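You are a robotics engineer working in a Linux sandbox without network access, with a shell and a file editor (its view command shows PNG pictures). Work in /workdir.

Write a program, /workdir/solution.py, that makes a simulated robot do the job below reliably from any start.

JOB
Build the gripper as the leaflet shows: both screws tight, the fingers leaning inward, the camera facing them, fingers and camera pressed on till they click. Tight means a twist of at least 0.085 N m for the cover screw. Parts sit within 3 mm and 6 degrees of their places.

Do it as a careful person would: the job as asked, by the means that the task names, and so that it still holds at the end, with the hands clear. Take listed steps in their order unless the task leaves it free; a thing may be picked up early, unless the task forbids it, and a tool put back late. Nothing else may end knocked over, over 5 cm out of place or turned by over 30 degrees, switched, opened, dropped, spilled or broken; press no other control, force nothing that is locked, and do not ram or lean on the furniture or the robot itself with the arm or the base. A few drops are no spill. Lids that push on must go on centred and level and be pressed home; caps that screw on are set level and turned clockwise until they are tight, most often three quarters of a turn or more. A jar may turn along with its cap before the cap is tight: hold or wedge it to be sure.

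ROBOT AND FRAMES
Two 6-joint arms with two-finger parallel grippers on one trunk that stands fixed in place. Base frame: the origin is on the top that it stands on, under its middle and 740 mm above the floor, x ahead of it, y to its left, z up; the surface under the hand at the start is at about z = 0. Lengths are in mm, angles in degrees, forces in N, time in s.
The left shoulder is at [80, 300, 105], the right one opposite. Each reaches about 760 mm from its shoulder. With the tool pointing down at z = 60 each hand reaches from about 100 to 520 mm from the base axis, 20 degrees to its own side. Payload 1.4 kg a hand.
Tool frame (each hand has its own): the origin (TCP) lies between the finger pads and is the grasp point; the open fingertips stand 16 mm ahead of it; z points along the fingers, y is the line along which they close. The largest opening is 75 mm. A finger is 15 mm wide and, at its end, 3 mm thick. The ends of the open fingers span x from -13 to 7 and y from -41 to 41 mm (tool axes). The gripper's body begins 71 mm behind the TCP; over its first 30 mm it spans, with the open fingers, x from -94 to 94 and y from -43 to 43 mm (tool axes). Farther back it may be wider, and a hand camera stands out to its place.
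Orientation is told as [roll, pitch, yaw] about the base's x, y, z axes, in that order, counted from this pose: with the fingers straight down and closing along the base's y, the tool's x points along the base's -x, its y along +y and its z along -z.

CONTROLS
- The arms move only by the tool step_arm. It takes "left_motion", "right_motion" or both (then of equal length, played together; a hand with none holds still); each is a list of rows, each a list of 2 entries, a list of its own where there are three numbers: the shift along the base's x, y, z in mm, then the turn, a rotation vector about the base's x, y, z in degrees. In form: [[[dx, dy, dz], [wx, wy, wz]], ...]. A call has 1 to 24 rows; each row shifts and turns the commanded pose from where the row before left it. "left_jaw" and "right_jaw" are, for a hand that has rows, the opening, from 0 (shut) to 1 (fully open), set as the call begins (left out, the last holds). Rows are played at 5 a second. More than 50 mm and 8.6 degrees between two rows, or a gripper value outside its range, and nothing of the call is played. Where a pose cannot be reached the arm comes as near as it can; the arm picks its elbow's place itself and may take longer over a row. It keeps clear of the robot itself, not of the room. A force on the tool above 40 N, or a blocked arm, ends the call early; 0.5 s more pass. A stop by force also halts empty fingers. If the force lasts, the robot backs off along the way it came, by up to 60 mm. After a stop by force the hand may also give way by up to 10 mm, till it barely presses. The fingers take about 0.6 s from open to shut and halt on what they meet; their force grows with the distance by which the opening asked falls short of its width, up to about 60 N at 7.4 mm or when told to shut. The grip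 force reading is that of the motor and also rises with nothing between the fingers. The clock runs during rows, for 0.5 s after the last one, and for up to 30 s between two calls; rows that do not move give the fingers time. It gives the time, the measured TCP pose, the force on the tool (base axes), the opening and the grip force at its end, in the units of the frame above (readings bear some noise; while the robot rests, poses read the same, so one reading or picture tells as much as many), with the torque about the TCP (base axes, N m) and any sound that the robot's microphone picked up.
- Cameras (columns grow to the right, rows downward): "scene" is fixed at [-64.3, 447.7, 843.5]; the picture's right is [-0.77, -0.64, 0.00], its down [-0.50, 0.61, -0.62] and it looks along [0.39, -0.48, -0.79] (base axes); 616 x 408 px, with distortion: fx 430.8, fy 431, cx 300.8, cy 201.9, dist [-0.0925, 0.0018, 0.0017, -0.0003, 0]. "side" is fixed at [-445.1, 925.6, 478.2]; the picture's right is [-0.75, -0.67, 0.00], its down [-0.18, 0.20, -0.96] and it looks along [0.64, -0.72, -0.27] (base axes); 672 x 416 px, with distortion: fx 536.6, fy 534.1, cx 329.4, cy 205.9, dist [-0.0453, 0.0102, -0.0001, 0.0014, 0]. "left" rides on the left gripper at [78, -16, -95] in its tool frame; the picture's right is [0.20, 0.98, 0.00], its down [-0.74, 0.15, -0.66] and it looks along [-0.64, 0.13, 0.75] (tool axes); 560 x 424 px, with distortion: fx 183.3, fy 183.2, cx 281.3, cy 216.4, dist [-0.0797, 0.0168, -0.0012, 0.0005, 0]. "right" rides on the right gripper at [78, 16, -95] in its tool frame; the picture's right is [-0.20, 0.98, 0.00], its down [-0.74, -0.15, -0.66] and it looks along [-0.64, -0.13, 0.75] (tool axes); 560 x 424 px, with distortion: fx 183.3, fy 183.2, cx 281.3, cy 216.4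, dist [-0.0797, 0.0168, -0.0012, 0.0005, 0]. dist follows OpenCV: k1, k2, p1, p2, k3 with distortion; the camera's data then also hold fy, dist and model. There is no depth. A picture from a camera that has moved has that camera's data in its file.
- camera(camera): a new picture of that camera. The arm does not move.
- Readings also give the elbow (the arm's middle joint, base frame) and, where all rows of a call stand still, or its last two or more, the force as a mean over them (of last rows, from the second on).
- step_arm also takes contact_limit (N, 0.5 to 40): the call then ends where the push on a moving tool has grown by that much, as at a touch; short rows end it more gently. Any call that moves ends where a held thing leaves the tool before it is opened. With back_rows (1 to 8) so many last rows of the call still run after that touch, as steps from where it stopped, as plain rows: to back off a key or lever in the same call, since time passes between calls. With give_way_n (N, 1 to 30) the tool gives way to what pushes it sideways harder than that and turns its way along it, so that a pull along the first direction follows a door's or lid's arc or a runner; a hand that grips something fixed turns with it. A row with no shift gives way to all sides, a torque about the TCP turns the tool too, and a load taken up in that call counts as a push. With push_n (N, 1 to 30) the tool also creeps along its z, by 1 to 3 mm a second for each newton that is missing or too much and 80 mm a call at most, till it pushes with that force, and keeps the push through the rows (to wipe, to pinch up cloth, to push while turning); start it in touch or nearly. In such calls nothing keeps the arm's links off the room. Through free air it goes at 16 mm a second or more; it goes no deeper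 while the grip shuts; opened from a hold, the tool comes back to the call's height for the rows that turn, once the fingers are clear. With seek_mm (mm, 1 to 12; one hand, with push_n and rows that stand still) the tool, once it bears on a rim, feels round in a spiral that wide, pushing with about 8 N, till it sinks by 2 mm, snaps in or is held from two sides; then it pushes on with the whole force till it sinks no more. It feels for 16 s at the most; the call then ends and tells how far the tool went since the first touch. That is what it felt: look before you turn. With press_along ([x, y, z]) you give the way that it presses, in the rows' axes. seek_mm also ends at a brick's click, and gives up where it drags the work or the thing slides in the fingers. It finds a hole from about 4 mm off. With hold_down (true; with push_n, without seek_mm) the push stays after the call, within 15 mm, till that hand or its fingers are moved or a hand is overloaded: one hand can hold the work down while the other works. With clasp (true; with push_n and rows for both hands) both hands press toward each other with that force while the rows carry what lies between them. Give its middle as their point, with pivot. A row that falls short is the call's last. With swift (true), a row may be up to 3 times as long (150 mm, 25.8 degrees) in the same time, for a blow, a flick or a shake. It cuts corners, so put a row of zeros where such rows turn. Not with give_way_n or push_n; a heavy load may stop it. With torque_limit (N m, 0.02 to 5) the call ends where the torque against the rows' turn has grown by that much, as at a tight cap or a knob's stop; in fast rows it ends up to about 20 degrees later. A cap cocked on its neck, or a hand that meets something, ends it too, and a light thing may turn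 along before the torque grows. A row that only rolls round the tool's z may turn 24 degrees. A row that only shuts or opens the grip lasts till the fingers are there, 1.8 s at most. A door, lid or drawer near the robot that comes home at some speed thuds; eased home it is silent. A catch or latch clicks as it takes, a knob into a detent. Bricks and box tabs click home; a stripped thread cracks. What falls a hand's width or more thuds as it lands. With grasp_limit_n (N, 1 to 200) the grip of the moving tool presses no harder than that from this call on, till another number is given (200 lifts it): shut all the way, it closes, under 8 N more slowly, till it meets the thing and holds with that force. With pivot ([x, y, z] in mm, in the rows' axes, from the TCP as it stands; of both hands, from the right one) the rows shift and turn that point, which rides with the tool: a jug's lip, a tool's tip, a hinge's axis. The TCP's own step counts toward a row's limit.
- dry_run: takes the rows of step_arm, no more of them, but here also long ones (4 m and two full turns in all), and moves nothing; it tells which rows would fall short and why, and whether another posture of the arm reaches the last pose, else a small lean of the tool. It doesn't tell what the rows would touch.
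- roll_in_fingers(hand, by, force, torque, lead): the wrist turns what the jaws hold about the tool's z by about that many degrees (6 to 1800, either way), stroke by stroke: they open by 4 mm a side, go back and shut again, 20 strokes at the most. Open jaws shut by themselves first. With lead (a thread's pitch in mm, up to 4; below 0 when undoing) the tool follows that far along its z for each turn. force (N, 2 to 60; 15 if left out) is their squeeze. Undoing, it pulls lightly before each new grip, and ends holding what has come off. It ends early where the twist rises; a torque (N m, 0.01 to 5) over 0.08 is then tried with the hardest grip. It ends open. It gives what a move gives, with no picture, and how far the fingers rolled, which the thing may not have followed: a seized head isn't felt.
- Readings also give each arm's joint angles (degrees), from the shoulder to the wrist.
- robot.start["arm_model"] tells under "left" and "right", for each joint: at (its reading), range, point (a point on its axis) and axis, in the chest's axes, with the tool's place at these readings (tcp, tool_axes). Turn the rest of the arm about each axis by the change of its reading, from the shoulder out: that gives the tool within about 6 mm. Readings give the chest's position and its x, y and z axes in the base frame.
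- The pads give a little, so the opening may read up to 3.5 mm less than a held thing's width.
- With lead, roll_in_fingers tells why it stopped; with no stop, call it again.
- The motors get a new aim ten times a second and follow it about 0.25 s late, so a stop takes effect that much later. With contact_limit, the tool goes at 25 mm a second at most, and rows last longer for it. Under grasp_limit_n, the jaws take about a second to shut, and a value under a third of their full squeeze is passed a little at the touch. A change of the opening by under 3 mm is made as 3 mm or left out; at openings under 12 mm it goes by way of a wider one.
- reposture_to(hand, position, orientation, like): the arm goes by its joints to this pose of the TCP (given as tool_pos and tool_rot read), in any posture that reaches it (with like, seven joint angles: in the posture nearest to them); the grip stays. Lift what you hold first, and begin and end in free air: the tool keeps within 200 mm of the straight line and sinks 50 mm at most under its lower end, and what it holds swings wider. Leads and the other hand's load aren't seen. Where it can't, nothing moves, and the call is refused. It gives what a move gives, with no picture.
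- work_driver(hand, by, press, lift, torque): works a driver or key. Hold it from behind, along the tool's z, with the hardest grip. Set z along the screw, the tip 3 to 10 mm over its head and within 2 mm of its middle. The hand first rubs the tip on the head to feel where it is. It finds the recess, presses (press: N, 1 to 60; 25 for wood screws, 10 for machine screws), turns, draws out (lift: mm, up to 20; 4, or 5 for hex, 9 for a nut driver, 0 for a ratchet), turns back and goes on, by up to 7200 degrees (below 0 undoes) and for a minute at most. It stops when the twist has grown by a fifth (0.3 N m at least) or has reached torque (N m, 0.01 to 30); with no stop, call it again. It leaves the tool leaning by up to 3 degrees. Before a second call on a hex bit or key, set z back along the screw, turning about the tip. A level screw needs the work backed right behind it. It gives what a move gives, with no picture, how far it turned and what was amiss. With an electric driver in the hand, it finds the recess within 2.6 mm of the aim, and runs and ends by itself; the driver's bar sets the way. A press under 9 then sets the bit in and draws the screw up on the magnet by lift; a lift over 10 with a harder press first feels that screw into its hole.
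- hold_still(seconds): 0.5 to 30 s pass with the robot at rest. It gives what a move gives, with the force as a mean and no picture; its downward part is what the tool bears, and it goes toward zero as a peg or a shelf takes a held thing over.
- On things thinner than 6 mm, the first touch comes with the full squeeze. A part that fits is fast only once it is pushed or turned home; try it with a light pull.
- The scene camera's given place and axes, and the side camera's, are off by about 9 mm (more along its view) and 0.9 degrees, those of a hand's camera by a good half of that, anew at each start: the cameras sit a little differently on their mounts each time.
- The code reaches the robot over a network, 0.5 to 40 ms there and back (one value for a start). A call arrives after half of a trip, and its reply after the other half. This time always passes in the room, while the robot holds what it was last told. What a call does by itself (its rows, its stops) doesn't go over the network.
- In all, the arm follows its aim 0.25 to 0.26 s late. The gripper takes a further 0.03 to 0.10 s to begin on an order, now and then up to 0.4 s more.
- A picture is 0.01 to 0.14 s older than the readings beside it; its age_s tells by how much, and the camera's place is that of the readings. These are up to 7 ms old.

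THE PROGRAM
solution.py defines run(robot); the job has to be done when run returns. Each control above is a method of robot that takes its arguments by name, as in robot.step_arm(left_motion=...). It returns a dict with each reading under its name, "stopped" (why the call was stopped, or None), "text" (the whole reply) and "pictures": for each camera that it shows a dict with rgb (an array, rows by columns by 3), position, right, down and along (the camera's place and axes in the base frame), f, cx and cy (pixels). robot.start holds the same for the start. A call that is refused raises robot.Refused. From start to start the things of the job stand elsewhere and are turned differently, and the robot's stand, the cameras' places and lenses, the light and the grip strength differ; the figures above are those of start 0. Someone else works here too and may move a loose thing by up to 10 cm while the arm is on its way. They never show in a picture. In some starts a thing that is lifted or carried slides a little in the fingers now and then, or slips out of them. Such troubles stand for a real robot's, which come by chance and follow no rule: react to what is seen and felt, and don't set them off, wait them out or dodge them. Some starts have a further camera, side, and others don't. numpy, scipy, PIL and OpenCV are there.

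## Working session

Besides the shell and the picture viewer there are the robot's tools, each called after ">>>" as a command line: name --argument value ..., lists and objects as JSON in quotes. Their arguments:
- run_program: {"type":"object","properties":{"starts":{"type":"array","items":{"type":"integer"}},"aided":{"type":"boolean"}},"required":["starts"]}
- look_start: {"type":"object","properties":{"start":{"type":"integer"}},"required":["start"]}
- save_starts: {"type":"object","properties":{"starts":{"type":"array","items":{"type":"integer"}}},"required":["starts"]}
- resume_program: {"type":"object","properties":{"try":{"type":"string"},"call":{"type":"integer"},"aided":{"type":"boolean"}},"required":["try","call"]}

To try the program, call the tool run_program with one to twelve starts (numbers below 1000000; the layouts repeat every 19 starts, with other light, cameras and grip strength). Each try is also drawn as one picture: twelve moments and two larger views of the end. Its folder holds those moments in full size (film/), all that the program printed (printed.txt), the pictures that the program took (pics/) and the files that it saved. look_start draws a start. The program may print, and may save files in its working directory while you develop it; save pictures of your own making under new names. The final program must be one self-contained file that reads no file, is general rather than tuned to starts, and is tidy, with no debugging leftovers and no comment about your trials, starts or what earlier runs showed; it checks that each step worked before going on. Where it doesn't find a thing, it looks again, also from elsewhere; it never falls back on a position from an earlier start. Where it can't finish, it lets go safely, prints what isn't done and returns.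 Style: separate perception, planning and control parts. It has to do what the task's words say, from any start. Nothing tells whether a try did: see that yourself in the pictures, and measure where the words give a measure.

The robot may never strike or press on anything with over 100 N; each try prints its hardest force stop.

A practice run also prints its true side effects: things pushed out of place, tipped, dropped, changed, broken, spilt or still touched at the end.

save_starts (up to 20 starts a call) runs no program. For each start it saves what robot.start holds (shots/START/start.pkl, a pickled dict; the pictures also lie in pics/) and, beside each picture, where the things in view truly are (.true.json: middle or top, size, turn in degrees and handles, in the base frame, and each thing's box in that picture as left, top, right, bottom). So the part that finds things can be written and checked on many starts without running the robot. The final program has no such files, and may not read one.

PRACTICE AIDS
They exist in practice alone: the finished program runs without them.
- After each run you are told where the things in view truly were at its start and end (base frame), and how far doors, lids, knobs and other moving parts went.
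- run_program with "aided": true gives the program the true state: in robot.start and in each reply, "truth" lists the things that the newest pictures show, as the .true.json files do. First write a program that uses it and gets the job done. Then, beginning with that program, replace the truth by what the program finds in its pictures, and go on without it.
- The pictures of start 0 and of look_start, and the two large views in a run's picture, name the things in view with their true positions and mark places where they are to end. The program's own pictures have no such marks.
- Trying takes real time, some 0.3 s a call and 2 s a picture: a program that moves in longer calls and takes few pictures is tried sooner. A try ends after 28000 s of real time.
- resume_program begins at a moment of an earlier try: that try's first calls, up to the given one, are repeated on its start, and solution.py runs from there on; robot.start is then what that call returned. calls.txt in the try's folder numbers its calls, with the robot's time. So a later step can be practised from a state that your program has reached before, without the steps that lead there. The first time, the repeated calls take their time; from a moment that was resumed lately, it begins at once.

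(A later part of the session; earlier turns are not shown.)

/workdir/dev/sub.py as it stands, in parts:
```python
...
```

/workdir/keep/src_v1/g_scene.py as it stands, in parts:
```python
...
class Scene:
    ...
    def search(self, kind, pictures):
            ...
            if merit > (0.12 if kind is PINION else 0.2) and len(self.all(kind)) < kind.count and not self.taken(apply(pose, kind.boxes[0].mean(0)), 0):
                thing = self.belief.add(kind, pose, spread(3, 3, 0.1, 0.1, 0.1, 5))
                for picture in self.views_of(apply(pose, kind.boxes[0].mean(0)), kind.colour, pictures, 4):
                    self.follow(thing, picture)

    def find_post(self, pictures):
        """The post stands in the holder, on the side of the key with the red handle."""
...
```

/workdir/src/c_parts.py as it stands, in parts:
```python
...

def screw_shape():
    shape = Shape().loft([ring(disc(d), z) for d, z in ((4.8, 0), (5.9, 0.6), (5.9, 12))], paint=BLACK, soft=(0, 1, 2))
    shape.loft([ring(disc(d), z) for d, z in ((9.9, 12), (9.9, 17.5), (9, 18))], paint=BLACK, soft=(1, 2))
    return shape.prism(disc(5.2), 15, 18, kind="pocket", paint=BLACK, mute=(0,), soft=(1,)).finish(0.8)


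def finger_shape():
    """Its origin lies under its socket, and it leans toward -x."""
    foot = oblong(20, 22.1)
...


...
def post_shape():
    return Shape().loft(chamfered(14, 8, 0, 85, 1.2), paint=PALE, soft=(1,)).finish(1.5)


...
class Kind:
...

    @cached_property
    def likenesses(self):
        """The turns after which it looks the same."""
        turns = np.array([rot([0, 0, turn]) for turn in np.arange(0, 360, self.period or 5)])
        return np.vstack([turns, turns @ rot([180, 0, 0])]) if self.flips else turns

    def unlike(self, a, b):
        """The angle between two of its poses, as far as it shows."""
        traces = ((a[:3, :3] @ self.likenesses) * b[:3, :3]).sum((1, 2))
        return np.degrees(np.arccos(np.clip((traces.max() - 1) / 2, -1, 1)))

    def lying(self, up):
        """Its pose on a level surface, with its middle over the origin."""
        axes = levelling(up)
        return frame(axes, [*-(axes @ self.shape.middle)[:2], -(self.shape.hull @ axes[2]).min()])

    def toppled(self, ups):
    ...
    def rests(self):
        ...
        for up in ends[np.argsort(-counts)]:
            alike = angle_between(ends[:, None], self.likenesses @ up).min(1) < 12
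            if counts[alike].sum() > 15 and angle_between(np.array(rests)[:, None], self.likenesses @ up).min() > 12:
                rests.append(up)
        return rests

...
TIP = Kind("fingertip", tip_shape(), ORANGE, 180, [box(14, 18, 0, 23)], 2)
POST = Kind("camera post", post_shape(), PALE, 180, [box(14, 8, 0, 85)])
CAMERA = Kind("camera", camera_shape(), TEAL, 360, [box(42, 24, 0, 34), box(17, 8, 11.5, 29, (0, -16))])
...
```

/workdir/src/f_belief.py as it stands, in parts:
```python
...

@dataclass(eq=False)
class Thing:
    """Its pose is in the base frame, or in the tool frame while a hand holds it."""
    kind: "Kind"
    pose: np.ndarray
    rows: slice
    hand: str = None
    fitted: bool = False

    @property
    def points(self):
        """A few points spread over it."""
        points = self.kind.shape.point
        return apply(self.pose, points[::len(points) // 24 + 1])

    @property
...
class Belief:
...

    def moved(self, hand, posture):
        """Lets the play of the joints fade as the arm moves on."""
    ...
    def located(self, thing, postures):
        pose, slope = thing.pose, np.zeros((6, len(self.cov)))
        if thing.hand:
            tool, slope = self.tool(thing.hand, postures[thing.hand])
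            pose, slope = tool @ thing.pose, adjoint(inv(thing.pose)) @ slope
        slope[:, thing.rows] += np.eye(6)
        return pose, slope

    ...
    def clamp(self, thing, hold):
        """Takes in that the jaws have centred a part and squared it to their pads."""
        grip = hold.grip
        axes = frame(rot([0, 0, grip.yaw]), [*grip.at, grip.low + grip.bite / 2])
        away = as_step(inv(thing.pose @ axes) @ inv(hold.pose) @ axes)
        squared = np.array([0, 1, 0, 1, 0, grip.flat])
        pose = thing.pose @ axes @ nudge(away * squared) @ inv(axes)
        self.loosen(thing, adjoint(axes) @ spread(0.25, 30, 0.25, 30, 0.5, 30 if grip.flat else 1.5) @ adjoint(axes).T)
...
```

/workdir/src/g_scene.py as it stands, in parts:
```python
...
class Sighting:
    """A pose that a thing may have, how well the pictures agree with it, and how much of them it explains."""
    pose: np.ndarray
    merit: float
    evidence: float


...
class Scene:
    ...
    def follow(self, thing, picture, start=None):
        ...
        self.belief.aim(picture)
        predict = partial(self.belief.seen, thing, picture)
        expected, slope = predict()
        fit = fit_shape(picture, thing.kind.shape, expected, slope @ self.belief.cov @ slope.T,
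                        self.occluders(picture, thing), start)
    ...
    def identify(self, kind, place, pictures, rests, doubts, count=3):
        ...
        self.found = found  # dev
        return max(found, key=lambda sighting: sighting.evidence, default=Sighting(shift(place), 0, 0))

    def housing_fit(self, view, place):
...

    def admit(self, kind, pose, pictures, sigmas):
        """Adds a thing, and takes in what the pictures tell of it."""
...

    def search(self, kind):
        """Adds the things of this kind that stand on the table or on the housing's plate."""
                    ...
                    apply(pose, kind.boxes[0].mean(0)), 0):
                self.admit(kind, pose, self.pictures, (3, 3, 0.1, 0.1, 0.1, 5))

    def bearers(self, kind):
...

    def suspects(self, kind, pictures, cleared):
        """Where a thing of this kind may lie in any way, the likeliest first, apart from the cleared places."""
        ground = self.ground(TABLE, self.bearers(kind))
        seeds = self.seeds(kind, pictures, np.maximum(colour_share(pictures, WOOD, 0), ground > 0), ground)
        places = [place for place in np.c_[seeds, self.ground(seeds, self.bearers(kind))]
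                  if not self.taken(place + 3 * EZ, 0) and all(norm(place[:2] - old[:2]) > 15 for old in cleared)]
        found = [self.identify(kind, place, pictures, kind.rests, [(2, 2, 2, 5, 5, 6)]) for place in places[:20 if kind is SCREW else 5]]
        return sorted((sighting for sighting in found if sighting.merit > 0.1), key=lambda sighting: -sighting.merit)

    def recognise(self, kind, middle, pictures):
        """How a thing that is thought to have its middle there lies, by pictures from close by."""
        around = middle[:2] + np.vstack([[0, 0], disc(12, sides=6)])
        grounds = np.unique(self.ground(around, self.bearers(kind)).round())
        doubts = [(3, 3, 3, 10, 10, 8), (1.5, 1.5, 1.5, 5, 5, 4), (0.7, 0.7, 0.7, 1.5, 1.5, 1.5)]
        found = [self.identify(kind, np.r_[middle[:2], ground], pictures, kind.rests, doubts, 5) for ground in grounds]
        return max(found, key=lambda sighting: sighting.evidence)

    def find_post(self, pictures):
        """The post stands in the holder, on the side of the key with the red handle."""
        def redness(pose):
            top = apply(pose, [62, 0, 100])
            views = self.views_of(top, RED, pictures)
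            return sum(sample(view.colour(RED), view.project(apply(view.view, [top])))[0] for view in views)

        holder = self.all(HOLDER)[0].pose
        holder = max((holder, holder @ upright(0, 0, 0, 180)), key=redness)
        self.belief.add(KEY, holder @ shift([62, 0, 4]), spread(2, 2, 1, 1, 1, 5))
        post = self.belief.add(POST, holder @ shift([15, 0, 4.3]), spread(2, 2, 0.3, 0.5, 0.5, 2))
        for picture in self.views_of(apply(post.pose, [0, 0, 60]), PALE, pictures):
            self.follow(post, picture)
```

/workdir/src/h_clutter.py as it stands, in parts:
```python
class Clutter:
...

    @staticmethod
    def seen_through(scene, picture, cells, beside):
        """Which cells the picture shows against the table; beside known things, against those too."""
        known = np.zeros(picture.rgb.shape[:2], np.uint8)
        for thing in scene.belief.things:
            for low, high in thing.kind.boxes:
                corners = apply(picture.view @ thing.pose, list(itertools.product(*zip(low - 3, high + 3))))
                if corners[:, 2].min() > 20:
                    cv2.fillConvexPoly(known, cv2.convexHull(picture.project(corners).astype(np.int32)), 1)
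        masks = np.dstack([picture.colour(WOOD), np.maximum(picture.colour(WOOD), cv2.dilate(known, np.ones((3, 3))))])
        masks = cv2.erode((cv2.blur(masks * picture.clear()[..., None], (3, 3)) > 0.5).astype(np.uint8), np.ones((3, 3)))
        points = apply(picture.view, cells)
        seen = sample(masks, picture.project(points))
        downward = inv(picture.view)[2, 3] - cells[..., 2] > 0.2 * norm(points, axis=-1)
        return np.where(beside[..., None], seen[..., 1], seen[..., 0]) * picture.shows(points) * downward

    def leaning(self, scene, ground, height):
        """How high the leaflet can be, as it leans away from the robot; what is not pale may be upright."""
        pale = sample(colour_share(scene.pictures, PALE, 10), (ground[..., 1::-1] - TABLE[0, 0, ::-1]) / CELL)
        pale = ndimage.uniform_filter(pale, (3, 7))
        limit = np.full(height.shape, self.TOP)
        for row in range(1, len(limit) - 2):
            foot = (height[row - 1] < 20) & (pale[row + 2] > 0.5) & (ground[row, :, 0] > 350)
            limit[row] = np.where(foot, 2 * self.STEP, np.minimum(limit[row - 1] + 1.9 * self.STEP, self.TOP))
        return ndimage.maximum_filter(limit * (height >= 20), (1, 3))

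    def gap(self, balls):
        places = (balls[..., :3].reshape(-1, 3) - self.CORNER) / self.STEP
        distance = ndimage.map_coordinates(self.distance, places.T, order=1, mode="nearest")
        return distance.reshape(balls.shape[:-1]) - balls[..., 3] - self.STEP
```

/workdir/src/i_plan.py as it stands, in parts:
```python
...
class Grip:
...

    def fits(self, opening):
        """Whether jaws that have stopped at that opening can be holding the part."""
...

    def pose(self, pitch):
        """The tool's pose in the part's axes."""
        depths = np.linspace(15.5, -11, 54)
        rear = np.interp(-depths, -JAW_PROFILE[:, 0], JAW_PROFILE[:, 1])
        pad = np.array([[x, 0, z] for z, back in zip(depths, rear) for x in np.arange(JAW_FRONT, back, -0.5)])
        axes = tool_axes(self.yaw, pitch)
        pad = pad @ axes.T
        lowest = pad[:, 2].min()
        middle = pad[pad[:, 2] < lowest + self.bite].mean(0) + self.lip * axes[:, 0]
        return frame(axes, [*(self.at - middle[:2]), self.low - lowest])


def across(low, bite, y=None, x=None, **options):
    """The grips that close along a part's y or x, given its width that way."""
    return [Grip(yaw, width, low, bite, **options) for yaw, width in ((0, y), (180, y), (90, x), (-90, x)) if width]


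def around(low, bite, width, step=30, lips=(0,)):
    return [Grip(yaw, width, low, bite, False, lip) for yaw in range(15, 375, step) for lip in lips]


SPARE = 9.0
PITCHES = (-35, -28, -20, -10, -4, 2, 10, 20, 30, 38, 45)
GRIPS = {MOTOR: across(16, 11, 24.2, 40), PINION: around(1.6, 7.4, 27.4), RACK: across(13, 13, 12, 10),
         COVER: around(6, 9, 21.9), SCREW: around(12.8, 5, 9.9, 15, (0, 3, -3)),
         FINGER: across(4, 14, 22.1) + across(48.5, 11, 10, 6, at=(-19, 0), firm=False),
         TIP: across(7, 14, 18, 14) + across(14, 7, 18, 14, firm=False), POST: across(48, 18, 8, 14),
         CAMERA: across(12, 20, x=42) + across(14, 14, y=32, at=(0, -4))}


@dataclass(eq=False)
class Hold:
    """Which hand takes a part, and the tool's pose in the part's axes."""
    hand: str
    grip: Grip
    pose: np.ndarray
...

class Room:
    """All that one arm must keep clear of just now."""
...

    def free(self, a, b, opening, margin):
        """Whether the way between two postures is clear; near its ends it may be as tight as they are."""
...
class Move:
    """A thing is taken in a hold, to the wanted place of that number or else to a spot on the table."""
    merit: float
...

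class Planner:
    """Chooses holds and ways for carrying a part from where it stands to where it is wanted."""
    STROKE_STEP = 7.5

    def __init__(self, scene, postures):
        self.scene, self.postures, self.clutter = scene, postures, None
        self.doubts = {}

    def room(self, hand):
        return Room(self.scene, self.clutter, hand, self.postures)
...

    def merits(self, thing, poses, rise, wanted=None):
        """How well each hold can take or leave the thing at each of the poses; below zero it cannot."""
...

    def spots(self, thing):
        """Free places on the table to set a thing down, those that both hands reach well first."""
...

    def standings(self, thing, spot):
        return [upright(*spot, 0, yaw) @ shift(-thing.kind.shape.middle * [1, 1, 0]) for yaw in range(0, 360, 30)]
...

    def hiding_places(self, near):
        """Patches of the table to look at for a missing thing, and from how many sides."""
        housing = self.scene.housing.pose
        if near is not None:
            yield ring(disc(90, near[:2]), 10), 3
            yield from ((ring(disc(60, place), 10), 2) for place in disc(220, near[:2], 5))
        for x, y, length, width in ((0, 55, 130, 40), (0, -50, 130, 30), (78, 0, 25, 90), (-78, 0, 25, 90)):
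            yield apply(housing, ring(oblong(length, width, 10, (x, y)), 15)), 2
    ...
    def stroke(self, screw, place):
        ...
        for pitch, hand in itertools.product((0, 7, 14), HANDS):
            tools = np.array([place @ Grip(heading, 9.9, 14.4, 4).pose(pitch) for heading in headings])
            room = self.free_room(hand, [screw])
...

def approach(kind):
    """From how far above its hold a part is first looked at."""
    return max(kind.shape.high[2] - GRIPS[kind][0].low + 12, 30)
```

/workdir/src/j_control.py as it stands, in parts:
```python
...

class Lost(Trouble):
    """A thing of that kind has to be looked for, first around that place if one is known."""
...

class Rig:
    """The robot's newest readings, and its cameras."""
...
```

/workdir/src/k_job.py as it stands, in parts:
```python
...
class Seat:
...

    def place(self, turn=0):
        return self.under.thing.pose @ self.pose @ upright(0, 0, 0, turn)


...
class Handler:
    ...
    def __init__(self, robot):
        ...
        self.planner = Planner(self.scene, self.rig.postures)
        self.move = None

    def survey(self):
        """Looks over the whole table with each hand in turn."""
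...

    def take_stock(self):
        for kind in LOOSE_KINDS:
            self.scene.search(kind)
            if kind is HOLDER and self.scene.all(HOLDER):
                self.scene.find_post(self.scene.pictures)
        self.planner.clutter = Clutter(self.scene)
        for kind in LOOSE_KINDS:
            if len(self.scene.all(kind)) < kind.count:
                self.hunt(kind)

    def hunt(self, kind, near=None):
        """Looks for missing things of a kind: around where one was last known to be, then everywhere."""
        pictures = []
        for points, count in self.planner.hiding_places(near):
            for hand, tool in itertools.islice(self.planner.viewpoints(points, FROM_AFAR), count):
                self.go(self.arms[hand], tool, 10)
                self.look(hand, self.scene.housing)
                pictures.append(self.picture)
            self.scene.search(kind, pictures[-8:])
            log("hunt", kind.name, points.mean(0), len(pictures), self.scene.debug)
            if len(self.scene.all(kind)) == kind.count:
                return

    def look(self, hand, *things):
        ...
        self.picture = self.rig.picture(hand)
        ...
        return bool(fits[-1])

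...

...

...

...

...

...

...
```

View /tmp/a.png

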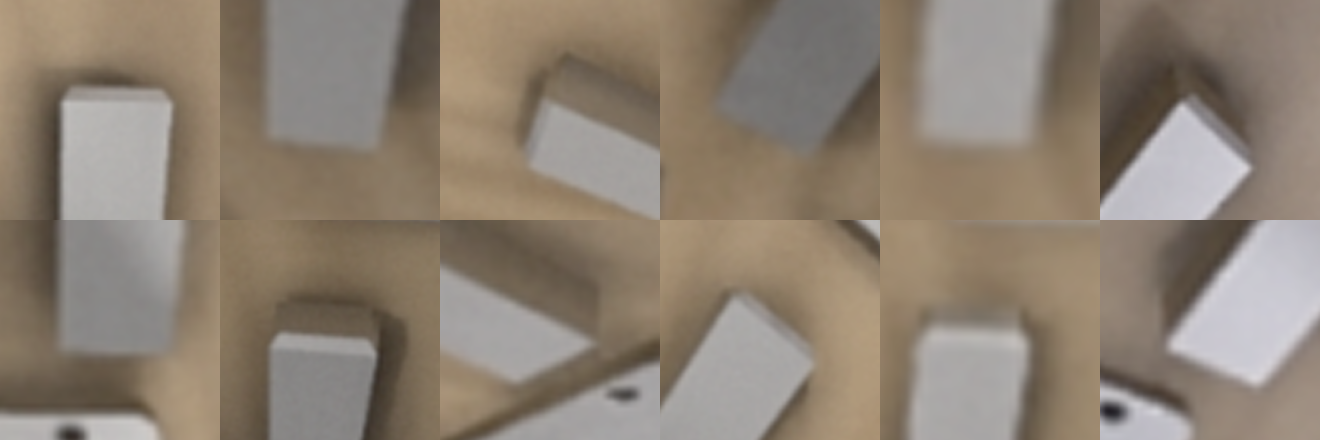

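```bash
cd /workdir/dev; cat > t24.py <<'E'
from ev import *
DS=[d for d in load('/tmp/ds0.pkl') if d['kind'] is SCREW]
def shp(ds,dh,z0,z1,z2):
    shape = Shape().loft([ring(disc(d), z) for d, z in ((ds-1, z0), (ds, z0+0.6), (ds, z1))], paint=BLACK, soft=(0, 1, 2))
    shape.loft([ring(disc(d), z) for d, z in ((dh, z1), (dh, z2-.5), (dh-.9, z2))], paint=BLACK, soft=(1, 2))
    return shape.prism(disc(5.2), 15, z2, kind="pocket", paint=BLACK, mute=(0,), soft=(1,)).finish(0.8)
for a in [(5.9,9.9,0,12,18),(5.2,9.9,0,12,18),(5.2,9.6,0,12,18),(5.2,9.3,0,12,18),(5.2,9.5,0.2,12,17.8),(5.5,9.5,0.2,12,17.8),(5.2,9.0,0.3,12,17.7)]:
    sh=shp(*a); R={0:[],1:[]}
    for d in DS:
        pic=d['pic']; occ=pic.own_hand()+[(k.shape,p) for k,p in d['occ']]
        fit=fit_shape(pic,sh,d['e'],d['doubt']+spread(1,1,.5,.5,.5,1),occ)
        if fit and fit.bare>.3: R[d['fitted']].append((fit.agreement,fit.score))
    log(a,[(len(v),np.mean(v,0),np.percentile(v,10,axis=0)) for v in R.values()])
E
python t24.py
```

```text
(5.90,9.90,0,12,18) ((32,[0.79 0.68],[0.68 0.60]),(78,[0.78 0.71],[0.64 0.57]))
(5.20,9.90,0,12,18) ((32,[0.80 0.67],[0.68 0.60]),(78,[0.78 0.71],[0.63 0.57]))
(5.20,9.60,0,12,18) ((32,[0.82 0.69],[0.67 0.61]),(78,[0.79 0.71],[0.71 0.57]))
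(5.20,9.30,0,12,18) ((31,[0.80 0.69],[0.63 0.60]),(78,[0.79 0.71],[0.71 0.56]))
(5.20,9.50,0.20,12,17.80) ((31,[0.82 0.69],[0.67 0.60]),(78,[0.80 0.71],[0.70 0.56]))
(5.50,9.50,0.20,12,17.80) ((31,[0.83 0.69],[0.67 0.62]),(78,[0.80 0.71],[0.70 0.56]))
(5.20,9.00,0.30,12,17.70) ((31,[0.75 0.68],[0.56 0.60]),(78,[0.74 0.70],[0.63 0.56]))
```

```bash
cd /workdir/dev; python - <<'E'
from sub import *
between('c_parts.py','def screw_shape','def finger_shape','''def screw_shape():
    """A little slimmer than it is, as blur makes a black thing look."""
    shape = Shape().loft([ring(disc(d), z) for d, z in ((4.3, 0.2), (5.2, 0.8), (5.2, 12))], paint=BLACK, soft=(0, 1, 2))
    shape.loft([ring(disc(d), z) for d, z in ((9.5, 12), (9.5, 17.3), (8.6, 17.8))], paint=BLACK, soft=(1, 2))
    return shape.prism(disc(5.2), 15, 17.8, kind="pocket", paint=BLACK, mute=(0,), soft=(1,)).finish(0.8)


''')
sub('c_parts.py','''    return Shape().loft(chamfered(14, 8, 0, 85, 1.2), paint=PALE, soft=(1,)).finish(1.5)''',
'''    return Shape().loft([ring(oblong(11.6, 5.6), 0), *chamfered(14, 8, 1.2, 85, 1.2)], paint=PALE, soft=(1, 2)).finish(1.5)''')
sub('c_parts.py','[box(14, 8, 0, 85)])','[box(14, 8, 0, 85)], flips=True)')
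between('c_parts.py','    @cached_property\n    def likenesses','    def lying','''    @cached_property
    def likenesses(self):
        """The motions after which it looks and fits the same."""
        turns = np.array([upright(0, 0, 0, turn) for turn in np.arange(0, 360, self.period or 15)])
        return np.vstack([turns, turns @ turned_about(self.shape.middle, [180, 0, 0])]) if self.flips else turns

    def unlike(self, a, b):
        """The angle between two of its poses, as far as it shows."""
        traces = ((a @ self.likenesses) * b)[:, :3, :3].sum((1, 2))
        return np.degrees(np.arccos(np.clip((traces.max() - 1) / 2, -1, 1)))

    def apart(self, ups, up):
        """The angles between some ways to lie and another, as far as they show."""
        return angle_between(np.expand_dims(ups, -2), self.likenesses[:, :3, :3] @ up).min(-1)

''')
between('c_parts.py','            alike = angle_between(ends','                rests.append','''            if counts[self.apart(ends, up) < 12].sum() > 15 and self.apart(rests, up).min() > 12:
''')
# ---- belief
between('f_belief.py','        grip = hold.grip\n','        away = as_step','''        grip = hold.grip
        axes = grip.base @ shift([0, 0, grip.bite / 2])
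        if not grip.flat:
            axes[:3, :3] = np.c_[np.cross(axes[:3, 1], EZ), axes[:3, 1], EZ]
''')
# ---- planner
between('i_plan.py','@dataclass\nclass Grip','    def fits','''@dataclass(eq=False)
class Grip:
    """A way to take a part where it has that width, between flat or else round sides.

    The base is a frame on the part, with y along the closing jaws. The pads cover a band from it up to bite,
    with their middle over it or lip beside it. Only a firm grip serves to fit the part.
    """
    base: np.ndarray
    width: float
    bite: float
    flat: bool = True
    lip: float = 0.0
    firm: bool = True

''')
between('i_plan.py','    def pose(self, pitch):','SPARE = 9.0','''    def pose(self, pitch):
        """The tool's pose in the part's axes."""
        axes = tool_axes(0, pitch)
        pad = PAD @ axes.T
        lowest = pad[:, 2].min()
        middle = pad[pad[:, 2] < lowest + self.bite].mean(0) + self.lip * axes[:, 0]
        return self.base @ frame(axes, [*-middle[:2], -lowest])


def across(low, bite, y=None, x=None, at=(0, 0), **options):
    """The grips that close along a standing part's y or x, given its width that way."""
    return [Grip(upright(*at, low, yaw), width, bite, **options) for yaw, width in ((0, y), (180, y), (90, x), (-90, x)) if width]


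def around(low, bite, width, step=30, lips=(0,)):
    return [Grip(upright(0, 0, low, yaw), width, bite, False, lip) for yaw in range(15, 375, step) for lip in lips]


def pinches(kind, up):
    """The grips for a part that lies in any way."""
    grips = []
    for point, axis, width in PINCHES[kind]:
        ways = [axis] if axis is not None else [unit(np.cross(EZ, up))] if abs(up[2]) < 0.99 else ring(unit(disc(2, sides=12)[:6]), 0)
        for way, sign, lip in itertools.product(ways, (1, -1), (0, 3, -3)):
            depth = min(np.dot(point, up) - (kind.shape.hull @ up).min() - 1.6 - abs(way @ up) * (width / 2 + 7), 6)
            if abs(way @ up) < 0.5 and depth > -1:
                x, y = unit(np.cross(sign * way, up)), sign * way
                base = frame(np.c_[x, y, np.cross(x, y)], point) @ shift([0, 0, -depth])
                grips.append(Grip(base, width, depth + 5, axis is not None, lip, kind in (SCREW, POST) and not way[2]))
    return grips


PAD = np.array([[x, 0, z] for z in np.linspace(15.5, -11, 54)
                for x in np.arange(JAW_FRONT, np.interp(-z, -JAW_PROFILE[:, 0], JAW_PROFILE[:, 1]), -0.5)])
''')
between('i_plan.py','PITCHES = ','GRIPS = ','''PITCHES = (-42, -35, -28, -20, -10, -4, 2, 10, 20, 30, 38, 45, 52)
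''')
between('i_plan.py','\n\n@dataclass(eq=False)\nclass Hold','class Room:','''PINCHES = {MOTOR: [((0, 0, 16), EY, 24.2), ((0, 0, 16), EX, 40)],
           PINION: [((0, 0, 4.5), None, 27.4)],
           RACK: [((0, 0, 20), EX, 10), ((0, 0, 20), EY, 12), ((0, -7.75, 5), EY, 31.5), ((-23, -19, 5), EX, 62)],
           COVER: [((0, 0, 10), None, 21.9), ((35, 0, 2), EY, 63), ((-35, 0, 2), EY, 63)],
           SCREW: [((0, 0, 15), None, 9.9), ((0, 0, 9), EZ, 18)],
           FINGER: [((0, 0, 10), EY, 22.1), ((0, 0, 10), EX, 20), ((-19, 0, 53), EY, 10), ((-19, 0, 53), EX, 6)],
           TIP: [((0, 0, 13), EX, 14), ((0, 0, 13), EY, 18), ((0, 0, 11.5), EZ, 23)],
           POST: [((0, 0, z), axis, width) for z in (17, 68) for axis, width in ((EX, 14), (EY, 8))],
           CAMERA: [((0, 0, 19), EX, 42), ((0, -4, 20), EY, 32), ((0, 0, 17), EZ, 34)]}


@dataclass(eq=False)
class Hold:
    """Which hand takes a part, and the tool's pose in the part's axes."""
    hand: str
    grip: Grip
    pose: np.ndarray
    liking: float


def holds_for(thing):
    """The holds that suit the way in which a thing lies."""
    grips = GRIPS[thing.kind] if thing.up[2] > 0.99 else pinches(thing.kind, thing.up)
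    return [Hold(hand, grip, grip.pose(pitch), 1 - abs(pitch - 12) / 80 - abs(grip.lip) / 15 - 0.2 * (not grip.firm))
            for grip, pitch, hand in itertools.product(grips, PITCHES, HANDS)]


def approach(kind, up):
    """From how far above its hold a part is first looked at."""
    return max(np.ptp(kind.shape.hull @ up) - GRIPS[kind][0].base[2, 3] * (up[2] > 0.99) + 12, 30)


def uprightness(kind, up):
    """One for a standing part, less for one that a single turn would stand up, still less for any other."""
    if kind.apart(up, EZ) < 8:
        return 1.0
    one_turn = kind.apart(up, EZ) < 125 and any(abs(grip.base[2, 1]) < 0.5 for grip in pinches(kind, up))
    return 0.4 if one_turn else 0.16


''')
between('i_plan.py','        self.doubts = {}\n','    def room','''        self.attempts = []

''')
between('i_plan.py','    def merits(self','    def spots','''    def merits(self, thing, holds, poses, rise, wanted=True):
        """How well each of the wanted holds can take or leave the thing at each pose; below zero it cannot."""
        merits, groups, poses = np.full((len(poses), len(holds)), -1.0), {}, np.array(poses)
        part = Boxes([(np.eye(4), *corners) for corners in thing.kind.boxes])
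        for k in np.flatnonzero(np.broadcast_to(wanted, len(holds))):
            groups.setdefault((holds[k].hand, holds[k].grip.width), []).append(k)
        for (hand, width), columns in groups.items():
            room, held = self.free_room(hand, [thing]), np.array([holds[k].pose for k in columns])
            tools = poses[:, None] @ held
            fit = (tools[..., 2, 2] < -0.2) & (np.abs(tools[..., 2, 1]) < 0.55)
            for up in np.unique(poses[:, 2, :3].round(3) + 0.0, axis=0):
                lifted = np.vstack([shift(up * height) @ held for height in (0, 5, 12, 25)])
                clear = part.gap(carried(lifted, hand_balls(width + SPARE, room.lens))).min(1).reshape(4, -1).min(0) > 0.5
                fit[norm(poses[:, 2, :3] - up, axis=1) < 0.002] &= clear
            block = np.full(fit.shape, -1.0)
            block[fit] = room.ease(tools[fit], width + SPARE, rise)
            merits[:, columns] = block
        return merits

    def likings(self, holds):
        """How much each hold is liked: less if it resembles one that has been tried for this seat."""
        likings, axes = np.array([hold.liking for hold in holds]), np.array([hold.pose[:3, :3] for hold in holds])
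        for tried in self.attempts:
            unlike = Rotation.from_matrix(tried.pose[:3, :3].T @ axes).magnitude()
            likings *= np.where([hold.hand == tried.hand for hold in holds], 0.5 + 0.5 * ramp(unlike, 0, 0.7), 1)
        return likings

''')
sub('i_plan.py','''    def free(self, a, b, opening, margin):''','''    def ease(self, tools, opening, rise):
        """For each pose of the tool, how easily the hand comes down to it from rise above; below zero it cannot."""
        _, first, same = np.unique(tools.round(2).reshape(-1, 16) + 0.0, axis=0, return_index=True, return_inverse=True)
        ease, tools = np.ones(len(first)), tools[first]
        for height in (rise, 0, 8, rise / 2):
            alive = np.flatnonzero(ease > 0)
            postures, spare = self.arm.solve(shift([0, 0, height]) @ tools[alive])
            good, gap = spare > 2.5, np.full(len(spare), -1.0)
            if good.any():
                gap[good] = self.gap(postures[good], opening)
            worth = np.where(gap > -0.6, np.minimum(0.25 + gap / 3, 1) * np.minimum(0.2 + spare / 12, 1), -1)
            ease[alive] = np.minimum(ease[alive], worth)
        return ease[same.ravel()]

    def free(self, a, b, opening, margin):''')
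between('i_plan.py','    def standings(self','    def hiding_places','''    @staticmethod
    def layings(kind, spot, up):
        """The poses, all round, in which a part lies that way on a spot of the table."""
        return [upright(*spot, 0, yaw) @ kind.lying(up) for yaw in range(0, 360, 30)]

    def resting_place(self, move):
        """A pose on the table in which a held thing can be left as it was taken."""
        kind, up = move.thing.kind, move.up
        for spot in self.spots(move.thing):
            poses = self.layings(kind, spot, up)
            merits = self.merits(move.thing, [move.hold], poses, approach(kind, up))
            if merits.max() > 0.15:
                return poses[merits.argmax()]
        raise Trouble(f"there is no room to set the {kind.name} down")

    def choose(self, things, places, rise):
        """The best way to bring one of the things toward one of the places: straight there, or to a spot for a new hold."""
        best, options = Move(0.0), []
        for thing in things:
            holds = holds_for(thing)
            if holds:
                likings = self.likings(holds)
                take = likings * self.merits(thing, holds, [thing.pose], approach(thing.kind, thing.up))[0]
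                leave = likings * self.merits(thing, holds, places, rise, [hold.grip.firm for hold in holds])
                merits = np.minimum(take, leave)
                where, how = np.unravel_index(merits.argmax(), merits.shape)
                if merits.max() > best.merit:
                    best = Move(merits.max(), thing, thing.up, holds[how], place=where)
                options.append((thing, holds, take, leave.max(0)))
        for thing, holds, take, leave in options:
            best = self.regrasp(best, thing, holds, take, leave) if thing.up[2] > 0.99 else self.turn_over(best, thing, holds, take)
        return best

    def regrasp(self, best, thing, holds, take, leave):
        """A better move, if there is one, that stands a thing where a hold that leads to its seat can take it."""
        for spot in self.spots(thing)[::2][:12]:
            if best.merit >= 0.33 * min(take.max(), leave.max()):
                break
            poses = self.layings(thing.kind, spot, EZ)
            there = self.merits(thing, holds, poses, approach(thing.kind, EZ), (take > 0) | (leave > 0))
            merits = 0.4 * np.minimum(np.minimum(take, there), np.minimum(there, leave).max(1, keepdims=True))
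            where, how = np.unravel_index(merits.argmax(), merits.shape)
            if merits.max() > best.merit:
                best = Move(merits.max(), thing, EZ, holds[how], spot=poses[where])
        return best

    def turn_over(self, best, thing, holds, take):
        """A better move, if there is one, that leaves a fallen thing so that it topples more nearly upright, or lies more freely."""
        kind, now = thing.kind, uprightness(thing.kind, thing.up)
        axes = {tuple(hold.pose[:3, 1].round(2) * sign + 0.0) for hold, merit in zip(holds, take) if merit > 0 for sign in (1, -1)}
        ups = np.array([*kind.rests, *(rot(unit(axis) * turn) @ thing.up for axis in sorted(axes) for turn in range(0, 140, 10))])
        ends = kind.toppled(ups)
        sure = np.mean([angle_between(kind.toppled(unit(ups + 0.12 * way)), ends) < 25 for way in directions(8)], 0)
        gains = np.array([uprightness(kind, end) for end in ends])
        worths = 0.4 * np.where(gains > now, gains, 0.2 * gains) * (1 - angle_between(ups, ends) / 100) * sure ** 3
        spots = self.spots(thing)[::3][:4]
        for k, spot in itertools.product(np.argsort(-worths, kind="stable"), spots):
            if best.merit < 0.8 * worths[k] * take.max():
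                poses = self.layings(kind, spot, ups[k])
                merits = worths[k] * np.minimum(take, self.merits(thing, holds, poses, approach(kind, ups[k]), take > 0))
                where, how = np.unravel_index(merits.argmax(), merits.shape)
                if merits.max() > best.merit:
                    best = Move(merits.max(), thing, thing.up, holds[how], spot=poses[where])
        return best

''')
between('i_plan.py','    """A thing is taken in a hold, to the wanted','\n\nclass Planner','''    """A thing that lies with that side up is taken in a hold, to the wanted place of that number or else to a spot."""
    merit: float
    thing: Thing = None
    up: np.ndarray = None
    hold: Hold = None
    place: int = None
    spot: np.ndarray = None
''')
sub('i_plan.py','Grip(heading, 9.9, 14.4, 4).pose(pitch)','Grip(upright(0, 0, 14.4, heading), 9.9, 4).pose(pitch)')
between('i_plan.py','\n\ndef approach(kind):',None,'')
sub('i_plan.py','''        if near is not None:
            yield ring(disc(90, near[:2]), 10), 3
''','''        if near is not None:
            yield ring(disc(90, near[:2]), 10), 4
''')
# ---- scene
between('g_scene.py','    def suspects(self','    def find_post','''    def suspects(self, kind, pictures, cleared):
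        """Where a thing of this kind may lie in any way, the likeliest first, apart from the cleared places."""
        ground = self.ground(TABLE, self.bearers(kind))
        seeds = self.seeds(kind, pictures, np.maximum(colour_share(pictures, WOOD, 0), ground > 0), ground)
        places = [place for place in np.c_[seeds, self.ground(seeds, self.bearers(kind))]
                  if not self.taken(place + 3 * EZ, 0) and all(norm(place[:2] - old[:2]) > 15 for old in cleared)]
        doubts = [(3, 3, 3, 10, 10, 8), (1.5, 1.5, 1.5, 5, 5, 4)]
        found = [self.identify(kind, place, pictures, kind.rests, doubts) for place in places[:20 if kind is SCREW else 5]]
        self.debug = [(round(s.merit, 2), s.pose[:3, 3].round().tolist()) for s in sorted(found, key=lambda s: -s.merit)[:4]]
        least = {BLACK: 0.27, DARK: 0.18, PALE: 0.2}.get(kind.colour, 0.04)
        return sorted((sighting for sighting in found if sighting.merit > least), key=lambda sighting: -sighting.merit)

    def recognise(self, kind, pose, pictures):
        """How a thing lies that is thought to have about that pose, by pictures from close by."""
        place = apply(pose, kind.shape.middle)[:2]
        grounds = np.unique(self.ground(place + np.vstack([[0, 0], disc(12, sides=6)]), self.bearers(kind)).round())
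        doubts = [(3, 3, 3, 10, 10, 8), (1.5, 1.5, 1.5, 5, 5, 4), (0.7, 0.7, 0.7, 1.5, 1.5, 1.5)]
        best = self.judge(kind, pose, pictures, {picture: self.occluders(picture) for picture in pictures}, doubts)
        for rests in (kind.rests, directions(30)):
            found = [self.identify(kind, np.r_[place, ground], pictures, rests, doubts, len(pictures)) for ground in grounds]
            best = max(best, *found, key=lambda sighting: sighting.evidence)
            if not 0.1 < best.merit < 0.35:
                break
        return best

    def notice_slide(self, thing, picture):
        """Gives up what is known of how a held thing sits in the fingers, if it has plainly slid."""
        expected, slope = self.belief.seen(thing, picture)
        doubt, others = slope @ self.belief.cov @ slope.T, self.occluders(picture, thing)
        into = adjoint(inv(thing.pose) @ shift([0, 0, 8]))
        slide = into @ spread(4, 0.3, 4, 2, 10, 4) @ into.T
        stayed = fit_shape(picture, thing.kind.shape, expected, doubt, others)
        if stayed and stayed.quality < 1.25:
            starts = [expected @ nudge(into @ [0, 0, 0, 0, turn, 0]) for turn in (0, 12, -12)]
            slid = [fit_shape(picture, thing.kind.shape, expected, doubt + slide, others, start) for start in starts]
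            slid = max(filter(None, slid), key=lambda fit: fit.quality, default=stayed)
            if slid.quality > max(stayed.quality + 0.15, 1.08):
                log("SLID", stayed.quality, slid.quality, as_step(thing.pose @ inv(expected) @ slid.pose @ inv(thing.pose)))
                self.belief.loosen(thing, slide)
                return slid.pose
        return None

''')
sub('g_scene.py','''        predict = partial(self.belief.seen, thing, picture)
        expected, slope = predict()
        fit = fit_shape(picture, thing''','''        if thing.hand:
            start = self.notice_slide(thing, picture)
        predict = partial(self.belief.seen, thing, picture)
        expected, slope = predict()
        fit = fit_shape(picture, thing''')
sub('g_scene.py','''        return max(found, key=lambda sighting: sighting.evidence, default=Sighting(shift(place), 0, 0))
''','''        best, *rivals = sorted(found, key=lambda sighting: -sighting.evidence) or [Sighting(shift(place), 0, 0)]
        best.clear = not any(rival.evidence > 0.8 * best.evidence and kind.unlike(rival.pose, best.pose) > 20 for rival in rivals)
        return best
''')
sub('g_scene.py','''    """A pose that a thing may have, how well the pictures agree with it, and how much of them it explains."""
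    pose: np.ndarray
    merit: float
    evidence: float
''','''    """A pose that a thing may have, how well the pictures agree with it, how much of them it explains, and whether no other does."""
    pose: np.ndarray
    merit: float
    evidence: float
    clear: bool = True
''')
sub('g_scene.py','''                self.admit(kind, pose, self.pictures, (3, 3, 0.1, 0.1, 0.1, 5))
''','''                thing = self.belief.add(kind, pose, spread(3, 3, 0.1, 0.1, 0.1, 5))
                thing.clear = sighting.clear
                for picture in self.views_of(apply(pose, kind.boxes[0].mean(0)), kind.colour, self.pictures, 4):
                    self.follow(thing, picture)
''')
between('g_scene.py','    def admit(self','    def search(self','')
sub('f_belief.py','''    fitted: bool = False
''','''    fitted: bool = False
    clear: bool = True
''')
sub('f_belief.py','''    """Its pose is in the base frame, or in the tool frame while a hand holds it."""''','''    """Its pose is in the base frame, or in the tool frame while a hand holds it. It is clear if no other pose looks much the same."""''')
E
sed -n '/def recognise/,/return best/p' ../src/g_scene.py
```

```text
    def recognise(self, kind, pose, pictures):
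        """How a thing lies that is thought to have about that pose, by pictures from close by."""
        place = apply(pose, kind.shape.middle)[:2]
        grounds = np.unique(self.ground(place + np.vstack([[0, 0], disc(12, sides=6)]), self.bearers(kind)).round())
        doubts = [(3, 3, 3, 10, 10, 8), (1.5, 1.5, 1.5, 5, 5, 4), (0.7, 0.7, 0.7, 1.5, 1.5, 1.5)]
        best = self.judge(kind, pose, pictures, {picture: self.occluders(picture) for picture in pictures}, doubts)
        for rests in (kind.rests, directions(30)):
            found = [self.identify(kind, np.r_[place, ground], pictures, rests, doubts, len(pictures)) for ground in grounds]
            best = max(best, *found, key=lambda sighting: sighting.evidence)
            if not 0.1 < best.merit < 0.35:
                break
        return best
```

```bash
cd /workdir; grep -h "^camera post\|^camera " runs/03[23]_start*/printed.txt | cut -c1-120; cd dev; python - <<'E'
from sub import *
sub('f_belief.py','''    def moved(self, hand, posture):''','''    def relabel(self, thing, turn):
        """Gives a thing other axes, in which it looks the same."""
        into = adjoint(inv(turn))
        thing.pose = thing.pose @ turn
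        self.cov[thing.rows] = into @ self.cov[thing.rows]
        self.cov[:, thing.rows] = self.cov[:, thing.rows] @ into.T

    def moved(self, hand, posture):''')
sub('g_scene.py','''    def notice_slide(self''','''    def reconsider(self, thing, pictures):
        """Replaces a thing's pose by what pictures from close by show, if they show such a thing."""
        for picture in pictures:
            self.belief.aim(picture)
        self.belief.things.remove(thing)
        sighting = self.recognise(thing.kind, thing.pose, pictures)
        self.belief.things.append(thing)
        log("recognised", thing.kind.name, sighting.merit, sighting.clear, sighting.pose[2, :3], apply(sighting.pose, thing.kind.shape.middle))
        if sighting.merit < (0.22 if thing.kind is PINION else 0.3):
            return False
        self.belief.reset(thing, sighting.pose, level_spread(thing.kind, sighting.pose, 2, 2, 2, 3, 3, 3))
        thing.clear = True
        for picture in pictures:
            self.follow(thing, picture)
        return True

    def notice_slide(self''')
between('j_control.py','class Lost(Trouble)','class Rig:','''class Hopeless(Exception):
    """Trying again would be of no use."""


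''')
sub('i_plan.py','''        for x, y, length, width in ((0, 55, 130, 40)''','''        yield apply(housing, ring(oblong(110, 50), RIM + 10)), 2
        for x, y, length, width in ((0, 55, 130, 40)''')
sub('k_job.py','''    def place(self, turn=0):
        return self.under.thing.pose @ self.pose @ upright(0, 0, 0, turn)
''','''    @property
    def place(self):
        return self.under.thing.pose @ self.pose
''')
sub('k_job.py','''        self.move = None

    def survey''','''        self.move, self.picture, self.lost = None, None, []

    def survey''')
between('k_job.py','    def take_stock','    def go(self','''    def take_stock(self):
        for kind in LOOSE_KINDS:
            self.scene.search(kind)
            if kind is HOLDER and self.scene.all(HOLDER):
                self.scene.find_post(self.scene.pictures)
        self.planner.clutter = Clutter(self.scene)
        self.lost = [(kind, None) for kind in LOOSE_KINDS for _ in range(kind.count - len(self.scene.all(kind)))]

    def look(self, hand, *things):
        """Takes a picture and follows the things in it; tells whether it showed the last one."""
        self.picture = self.rig.picture(hand)
        fits = [self.scene.follow(thing, self.picture) for thing in things]
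        self.fits = [f and round(f.agreement, 2) for f in fits]  # dev
        return bool(fits[-1])

    def views(self, points, targets, count, but=None):
        """Takes so many pictures of the points, one by one and from different sides."""
        for hand, tool in itertools.islice(self.planner.viewpoints(points, targets, but), count + 4):
            if count == 0:
                return
            try:
                self.go(self.arms[hand], tool, VIEW_OPENING)
            except Trouble as trouble:
                print(trouble)
                continue
            self.look(hand, self.scene.housing)
            count -= 1
            yield self.picture

    def inspect(self, thing, times=1):
        """Looks at a thing from close by, from several sides if need be; tells whether it is where it should be."""
        seen = 0
        for picture in self.views(thing.points, CLOSE_BY, times + 1, thing):
            seen += bool(self.scene.follow(thing, picture))
            log("inspect", thing.kind.name, picture.hand, seen)
            snap(self, [thing])
            if seen == times:
                break
        return seen > 0

    def examine(self, thing):
        """Finds out anew how a thing lies; tells whether it is there at all."""
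        found = self.scene.reconsider(thing, list(self.views(thing.points, CLOSE_BY, 4, thing)))
        log("examined", found, truth_of(self, thing))
        snap(self, [thing])
        return found

    def hunt(self, kind, near=None):
        """Looks for a missing thing: around where it was last known to be, then everywhere."""
        pictures, cleared = [], []
        for points, count in self.planner.hiding_places(near):
            pictures += self.views(points, FROM_AFAR, count)
            suspects = self.scene.suspects(kind, pictures[-8:], cleared)
            log("hunt", kind.name, points.mean(0), len(pictures), self.scene.debug)
            for suspect in suspects[:2]:
                thing = self.belief.add(kind, suspect.pose, np.eye(6))
                if self.examine(thing):
                    if kind is HOLDER:
                        self.scene.find_post(pictures)
                    return True
                cleared.append(thing.middle)
                self.belief.things.remove(thing)
        return False

    def lose(self, thing):
        """Forgets how a thing lies, and notes that it has to be looked for."""
        self.lost.append((thing.kind, self.belief.located(thing, self.rig.postures)[0][:3, 3]))
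        self.belief.things.remove(thing)

    def recover(self):
        while self.lost:
            self.hunt(*self.lost.pop(0))

''')
between('k_job.py','    def pick(self','    def tighten','''    def pick(self, move):
        """Comes down on a thing, looking again and again, and lifts it."""
        thing, hold, hand = move.thing, move.hold, move.hold.hand
        arm, housing, rise = self.arms[hand], self.scene.housing, approach(thing.kind, move.up)

        def above(height):
            return shift([0, 0, height]) @ thing.pose @ hold.pose

        def come_over():
            self.go(arm, above(rise), hold.grip.width + SPARE)
            return self.look(hand, housing, thing)

        self.belief.loosen(thing, level_spread(thing.kind, thing.pose, 2, 2, 0, 0, 0, 3))
        hidden = self.scene.bared(apply(above(rise), self.belief.mounts[hand][:3, 3]), thing.points, thing).mean() < 0.6
        if hidden or not come_over():
            if not self.inspect(thing, 2):
                self.lose(thing)
                raise Trouble("it is not where it was")
            come_over()
        log("over", self.fits, hidden, truth_of(self, thing))
        snap(self, [thing])
        arm.settle(above(12), 2)
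        self.look(hand, housing, thing)
        arm.settle(above(3), 1.2)
        arm.settle(above(0), 0.8)
        self.look(hand, housing, thing)
        if not hold.grip.fits(arm.jaws(0, 4)):
            log("missed", arm.opening, truth_of(self, thing))
            self.lose(thing)
            arm.jaws(hold.grip.width + SPARE, 3)
            arm.rise(rise)
            raise Trouble("it was not between the fingers")
        self.belief.hand_over(thing, hand, self.rig.postures)
        self.belief.clamp(thing, hold)
        self.move = move
        arm.rise(30)
        self.look(hand, thing)
        log("lifted", as_step(hold.pose @ thing.pose), self.fits, arm.opening, truth_of(self, thing))

    def let_go(self, arm, thing):
        self.belief.hand_over(thing, None, self.rig.postures)
        self.move = None
        arm.jaws(arm.opening + SPARE, 3)
        arm.rise(approach(thing.kind, thing.up))

    def set_down(self, arm, thing, spot):
        """Leaves a held thing on the table; if it may topple, it is looked for anew."""
        def goal(height):
            return shift([0, 0, height]) @ spot @ inv(thing.pose)

        self.go(arm, goal(25))
        self.look(arm.hand, self.scene.housing, thing)
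        arm.settle(goal(4), 2, thing.middle)
        arm.slide([goal(height) for height in np.linspace(3, -4, 8)], 2)
        log("set down", as_step(inv(spot) @ arm.pose @ thing.pose), arm.force)
        arm.relax()
        self.let_go(arm, thing)
        if spot[2, 2] < 0.99:
            self.lose(thing)
        else:
            self.belief.reset(thing, upright(*thing.pose[:2, 3], 0, yaw_of(thing.pose)), spread(1.5, 1.5, 0.1, 0.1, 0.1, 2))
            thing.clear = self.look(arm.hand, thing) and self.picture is not None and not self.planner.attempts[1:]
            snap(self, [thing])

    def empty_hands(self):
        """Sets down what a hand still holds, or notes that it has slipped out."""
        if self.move:
            move, arm = self.move, self.arms[self.move.hold.hand]
            if move.hold.grip.fits(arm.jaws(0)):
                arm.rise(30)
                self.set_down(arm, move.thing, self.planner.resting_place(move))
                move.thing.clear = False
            else:
                print(f"The {move.thing.kind.name} has slipped out of the fingers.")
                self.move = None
                self.lose(move.thing)
                arm.rise(40)


class Builder(Handler):
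    """Fits the parts, one seat after the other."""

    def __init__(self, robot):
        super().__init__(robot)
        self.seats, self.done = [], []

    def build(self):
        if not self.seats:
            self.survey()
            checkpoint(self, "survey")
            self.take_stock()
            self.seats = leaflet(self.scene.housing)
            checkpoint(self, "stock")
        for seat in self.seats:
            if seat.name in self.done:  # dev
                continue  # dev
            self.planner.attempts = []
            self.persist(self.fit, seat)
            if seat.kind is SCREW:
                self.persist(self.tighten, seat)
            self.done.append(seat.name)
            checkpoint(self, seat.name.replace(" ", ""))

    def persist(self, step, seat):
        """Tries a step until it has worked, clearing up after each failure."""
        for _ in range(12):
            try:
                self.empty_hands()
                return step(seat)
            except Trouble as trouble:
                print(f"{seat.name}: {trouble}")
        raise Hopeless(f"the {seat.name} could not be fitted")

    def loose(self, kind):
        """The things of a kind that are still to be fitted, each of them well known."""
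        for thing in self.scene.all(kind):
            if not thing.fitted and not thing.clear and not self.examine(thing):
                self.lose(thing)
        self.recover()
        if all(thing.fitted for thing in self.scene.all(kind)) and not self.hunt(kind):
            raise Hopeless(f"the {kind.name} is nowhere to be seen")
        return [thing for thing in self.scene.all(kind) if not thing.fitted]

    def fit(self, seat):
        """Brings a part to its seat, by way of spots on the table if it needs another hold."""
        turns = seat.kind.likenesses
        for _ in range(5):
            things = self.loose(seat.kind)
            move = self.planner.choose(things, seat.place @ shift([0, 0, seat.drop]) @ turns, seat.ledges[0] - seat.drop + 12)
            if not move.thing:
                raise Trouble("no hand can take it there")
            log(seat.name, move.merit, move.hold.hand, move.hold.grip, move.hold.liking, move.up, move.place, move.spot is not None and (move.spot[:2, 3], move.spot[2, :3]))
            arm = self.arms[move.hold.hand]
            self.planner.attempts.append(move.hold)
            self.pick(move)
            if move.spot is None:
                self.insert(arm, move.thing, seat, turns[move.place])
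                return self.release(arm, move.thing, seat, turns[move.place])
            self.set_down(arm, move.thing, move.spot)
        raise Trouble("no hold leads to the seat")

    def insert(self, arm, thing, seat, turn):
        """Lowers a held part past each ledge, lifting it and trying a little aside where it catches, and presses it home."""
        marks = list(dict.fromkeys([self.scene.housing, seat.under.thing, thing]))

        def held():
            return thing.pose @ inv(turn)

        def goal(height, aside=(0, 0)):
            return seat.place @ shift([*aside, height]) @ inv(held())

        def offset():
            return (inv(seat.place) @ arm.pose @ held())[:3, 3]

        def press(force):
            arm.push(goal(offset()[2], offset()[:2] / 2), force, held()[:3, 3])

        self.go(arm, goal(seat.ledges[0] + 12))
        self.look(arm.hand, *marks)
        log("arrived", self.fits, offset(), arm.opening, truth_of(self, thing))
        arm.sounds.clear()
        for ledge in seat.ledges:
            drift = np.zeros(2)
            for aside in SEARCH:
                arm.settle(goal(ledge + 2.5, aside - drift), 0.7, held()[:3, 3])
                self.look(arm.hand, *marks)
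                snap(self, marks[::-1]) if not aside.any() else 0
                arm.slide([goal(ledge + height, aside - drift) for height in np.linspace(1.5, -7, 9)], 2)
                drift += 0.4 * (offset()[:2] - aside)
                if seat.shove:
                    press(seat.shove)
                log("tried", self.fits, aside, offset(), arm.force)
                if offset()[2] < ledge - min(3, 0.55 * ledge) - 0.17 * seat.shove:
                    break
            else:
                raise Trouble("it does not go in")
        aside = offset()[:2] / 2
        arm.slide([goal(height, aside) for height in np.linspace(offset()[2] - 3, seat.drop - (not seat.drop), 6)], 2)
        for force in np.linspace(0, seat.push, int(seat.push / 4) + 1)[1:]:
            if seat.clicks and arm.sounds:
                break
            press(force)
        log("pushed", seat.push and force, offset(), arm.force, arm.sounds)
        arm.relax()
        log("relaxed", offset(), arm.force)
        if seat.clicks and not arm.sounds:
            raise Trouble("it does not click")

    def release(self, arm, thing, seat, turn):
        """Lets go of a part in its seat, and makes sure that it sits there."""
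        self.let_go(arm, thing)
        self.belief.relabel(thing, inv(turn))
        thing.pose = thing.pose @ shift([0, 0, -seat.drop])
        self.belief.loosen(thing, spread(2, 2, 2, 2, 2, 2))
        self.belief.assume(partial(self.belief.relative, thing, seat.under.thing, self.rig.postures),
                           seat.pose, [0.5, 0.5, 1.5, 0.5, 0.5, 1])
        thing.fitted = True
        seen = self.look(arm.hand, self.scene.housing, thing) or self.inspect(thing) or self.examine(thing)
        log("left", self.fits, as_step(inv(seat.place) @ thing.pose), truth_of(self, thing))
        snap(self, [thing, seat.under.thing])
        if not seen and self.hunt(thing.kind, thing.middle):
            self.belief.things.remove(thing)
            raise Trouble("it has fallen off its seat")
        self.belief.relabel(thing, max(turn.kind, key=None)) if False else None
        if norm(thing.middle - apply(seat.place, seat.kind.shape.middle)) > 2.7 or seat.kind.unlike(thing.pose, seat.place) > 9:
            thing.fitted = False
            raise Trouble("it does not sit right")
        seat.thing = thing

''')
E
```

```text
camera post 0.69 right Grip(yaw=90, width=14, low=48, bite=18, flat=True, lip=0.0, at=(0, 0), firm=True) 0.90 0 False
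camera 0.78 right Grip(yaw=180, width=32, low=14, bite=14, flat=True, lip=0.0, at=(0, -4), firm=True) 0.78 0 False
camera 0.78 right Grip(yaw=180, width=32, low=14, bite=14, flat=True, lip=0.0, at=(0, -4), firm=True) 0.78 0 False
camera post 0.90 right G(180,w8,lip0) 0.90 0 False
camera 0.70 right G(180,w32,lip0) 0.78 0 False
camera 0.39 right G(180,w32,lip0) 0.78 0 False
camera 0.36 right G(0,w32,lip0) 0.97 None [188.00 -36.54 0.00 0.00 0.00 30.00]
camera 0.31 left G(-90,w42,lip0) 0.78 None [190.00 -36.00 0.00 0.00 0.00 0.00]
camera 0.90 left G(0,w32,lip0) 0.90 0 False
camera post 0.84 right G(180,w8,lip0) 0.97 0 False
camera 0.90 right G(90,w42,lip0) 0.90 0 False
camera post 0.90 right G(90,w14,lip0) 0.90 0 False
camera 0.27 left G(180,w32,lip0) 0.68 None [188.00 3.46 0.00 0.00 0.00 30.00]
camera 0.78 left G(0,w32,lip0) 0.78 0 False
```

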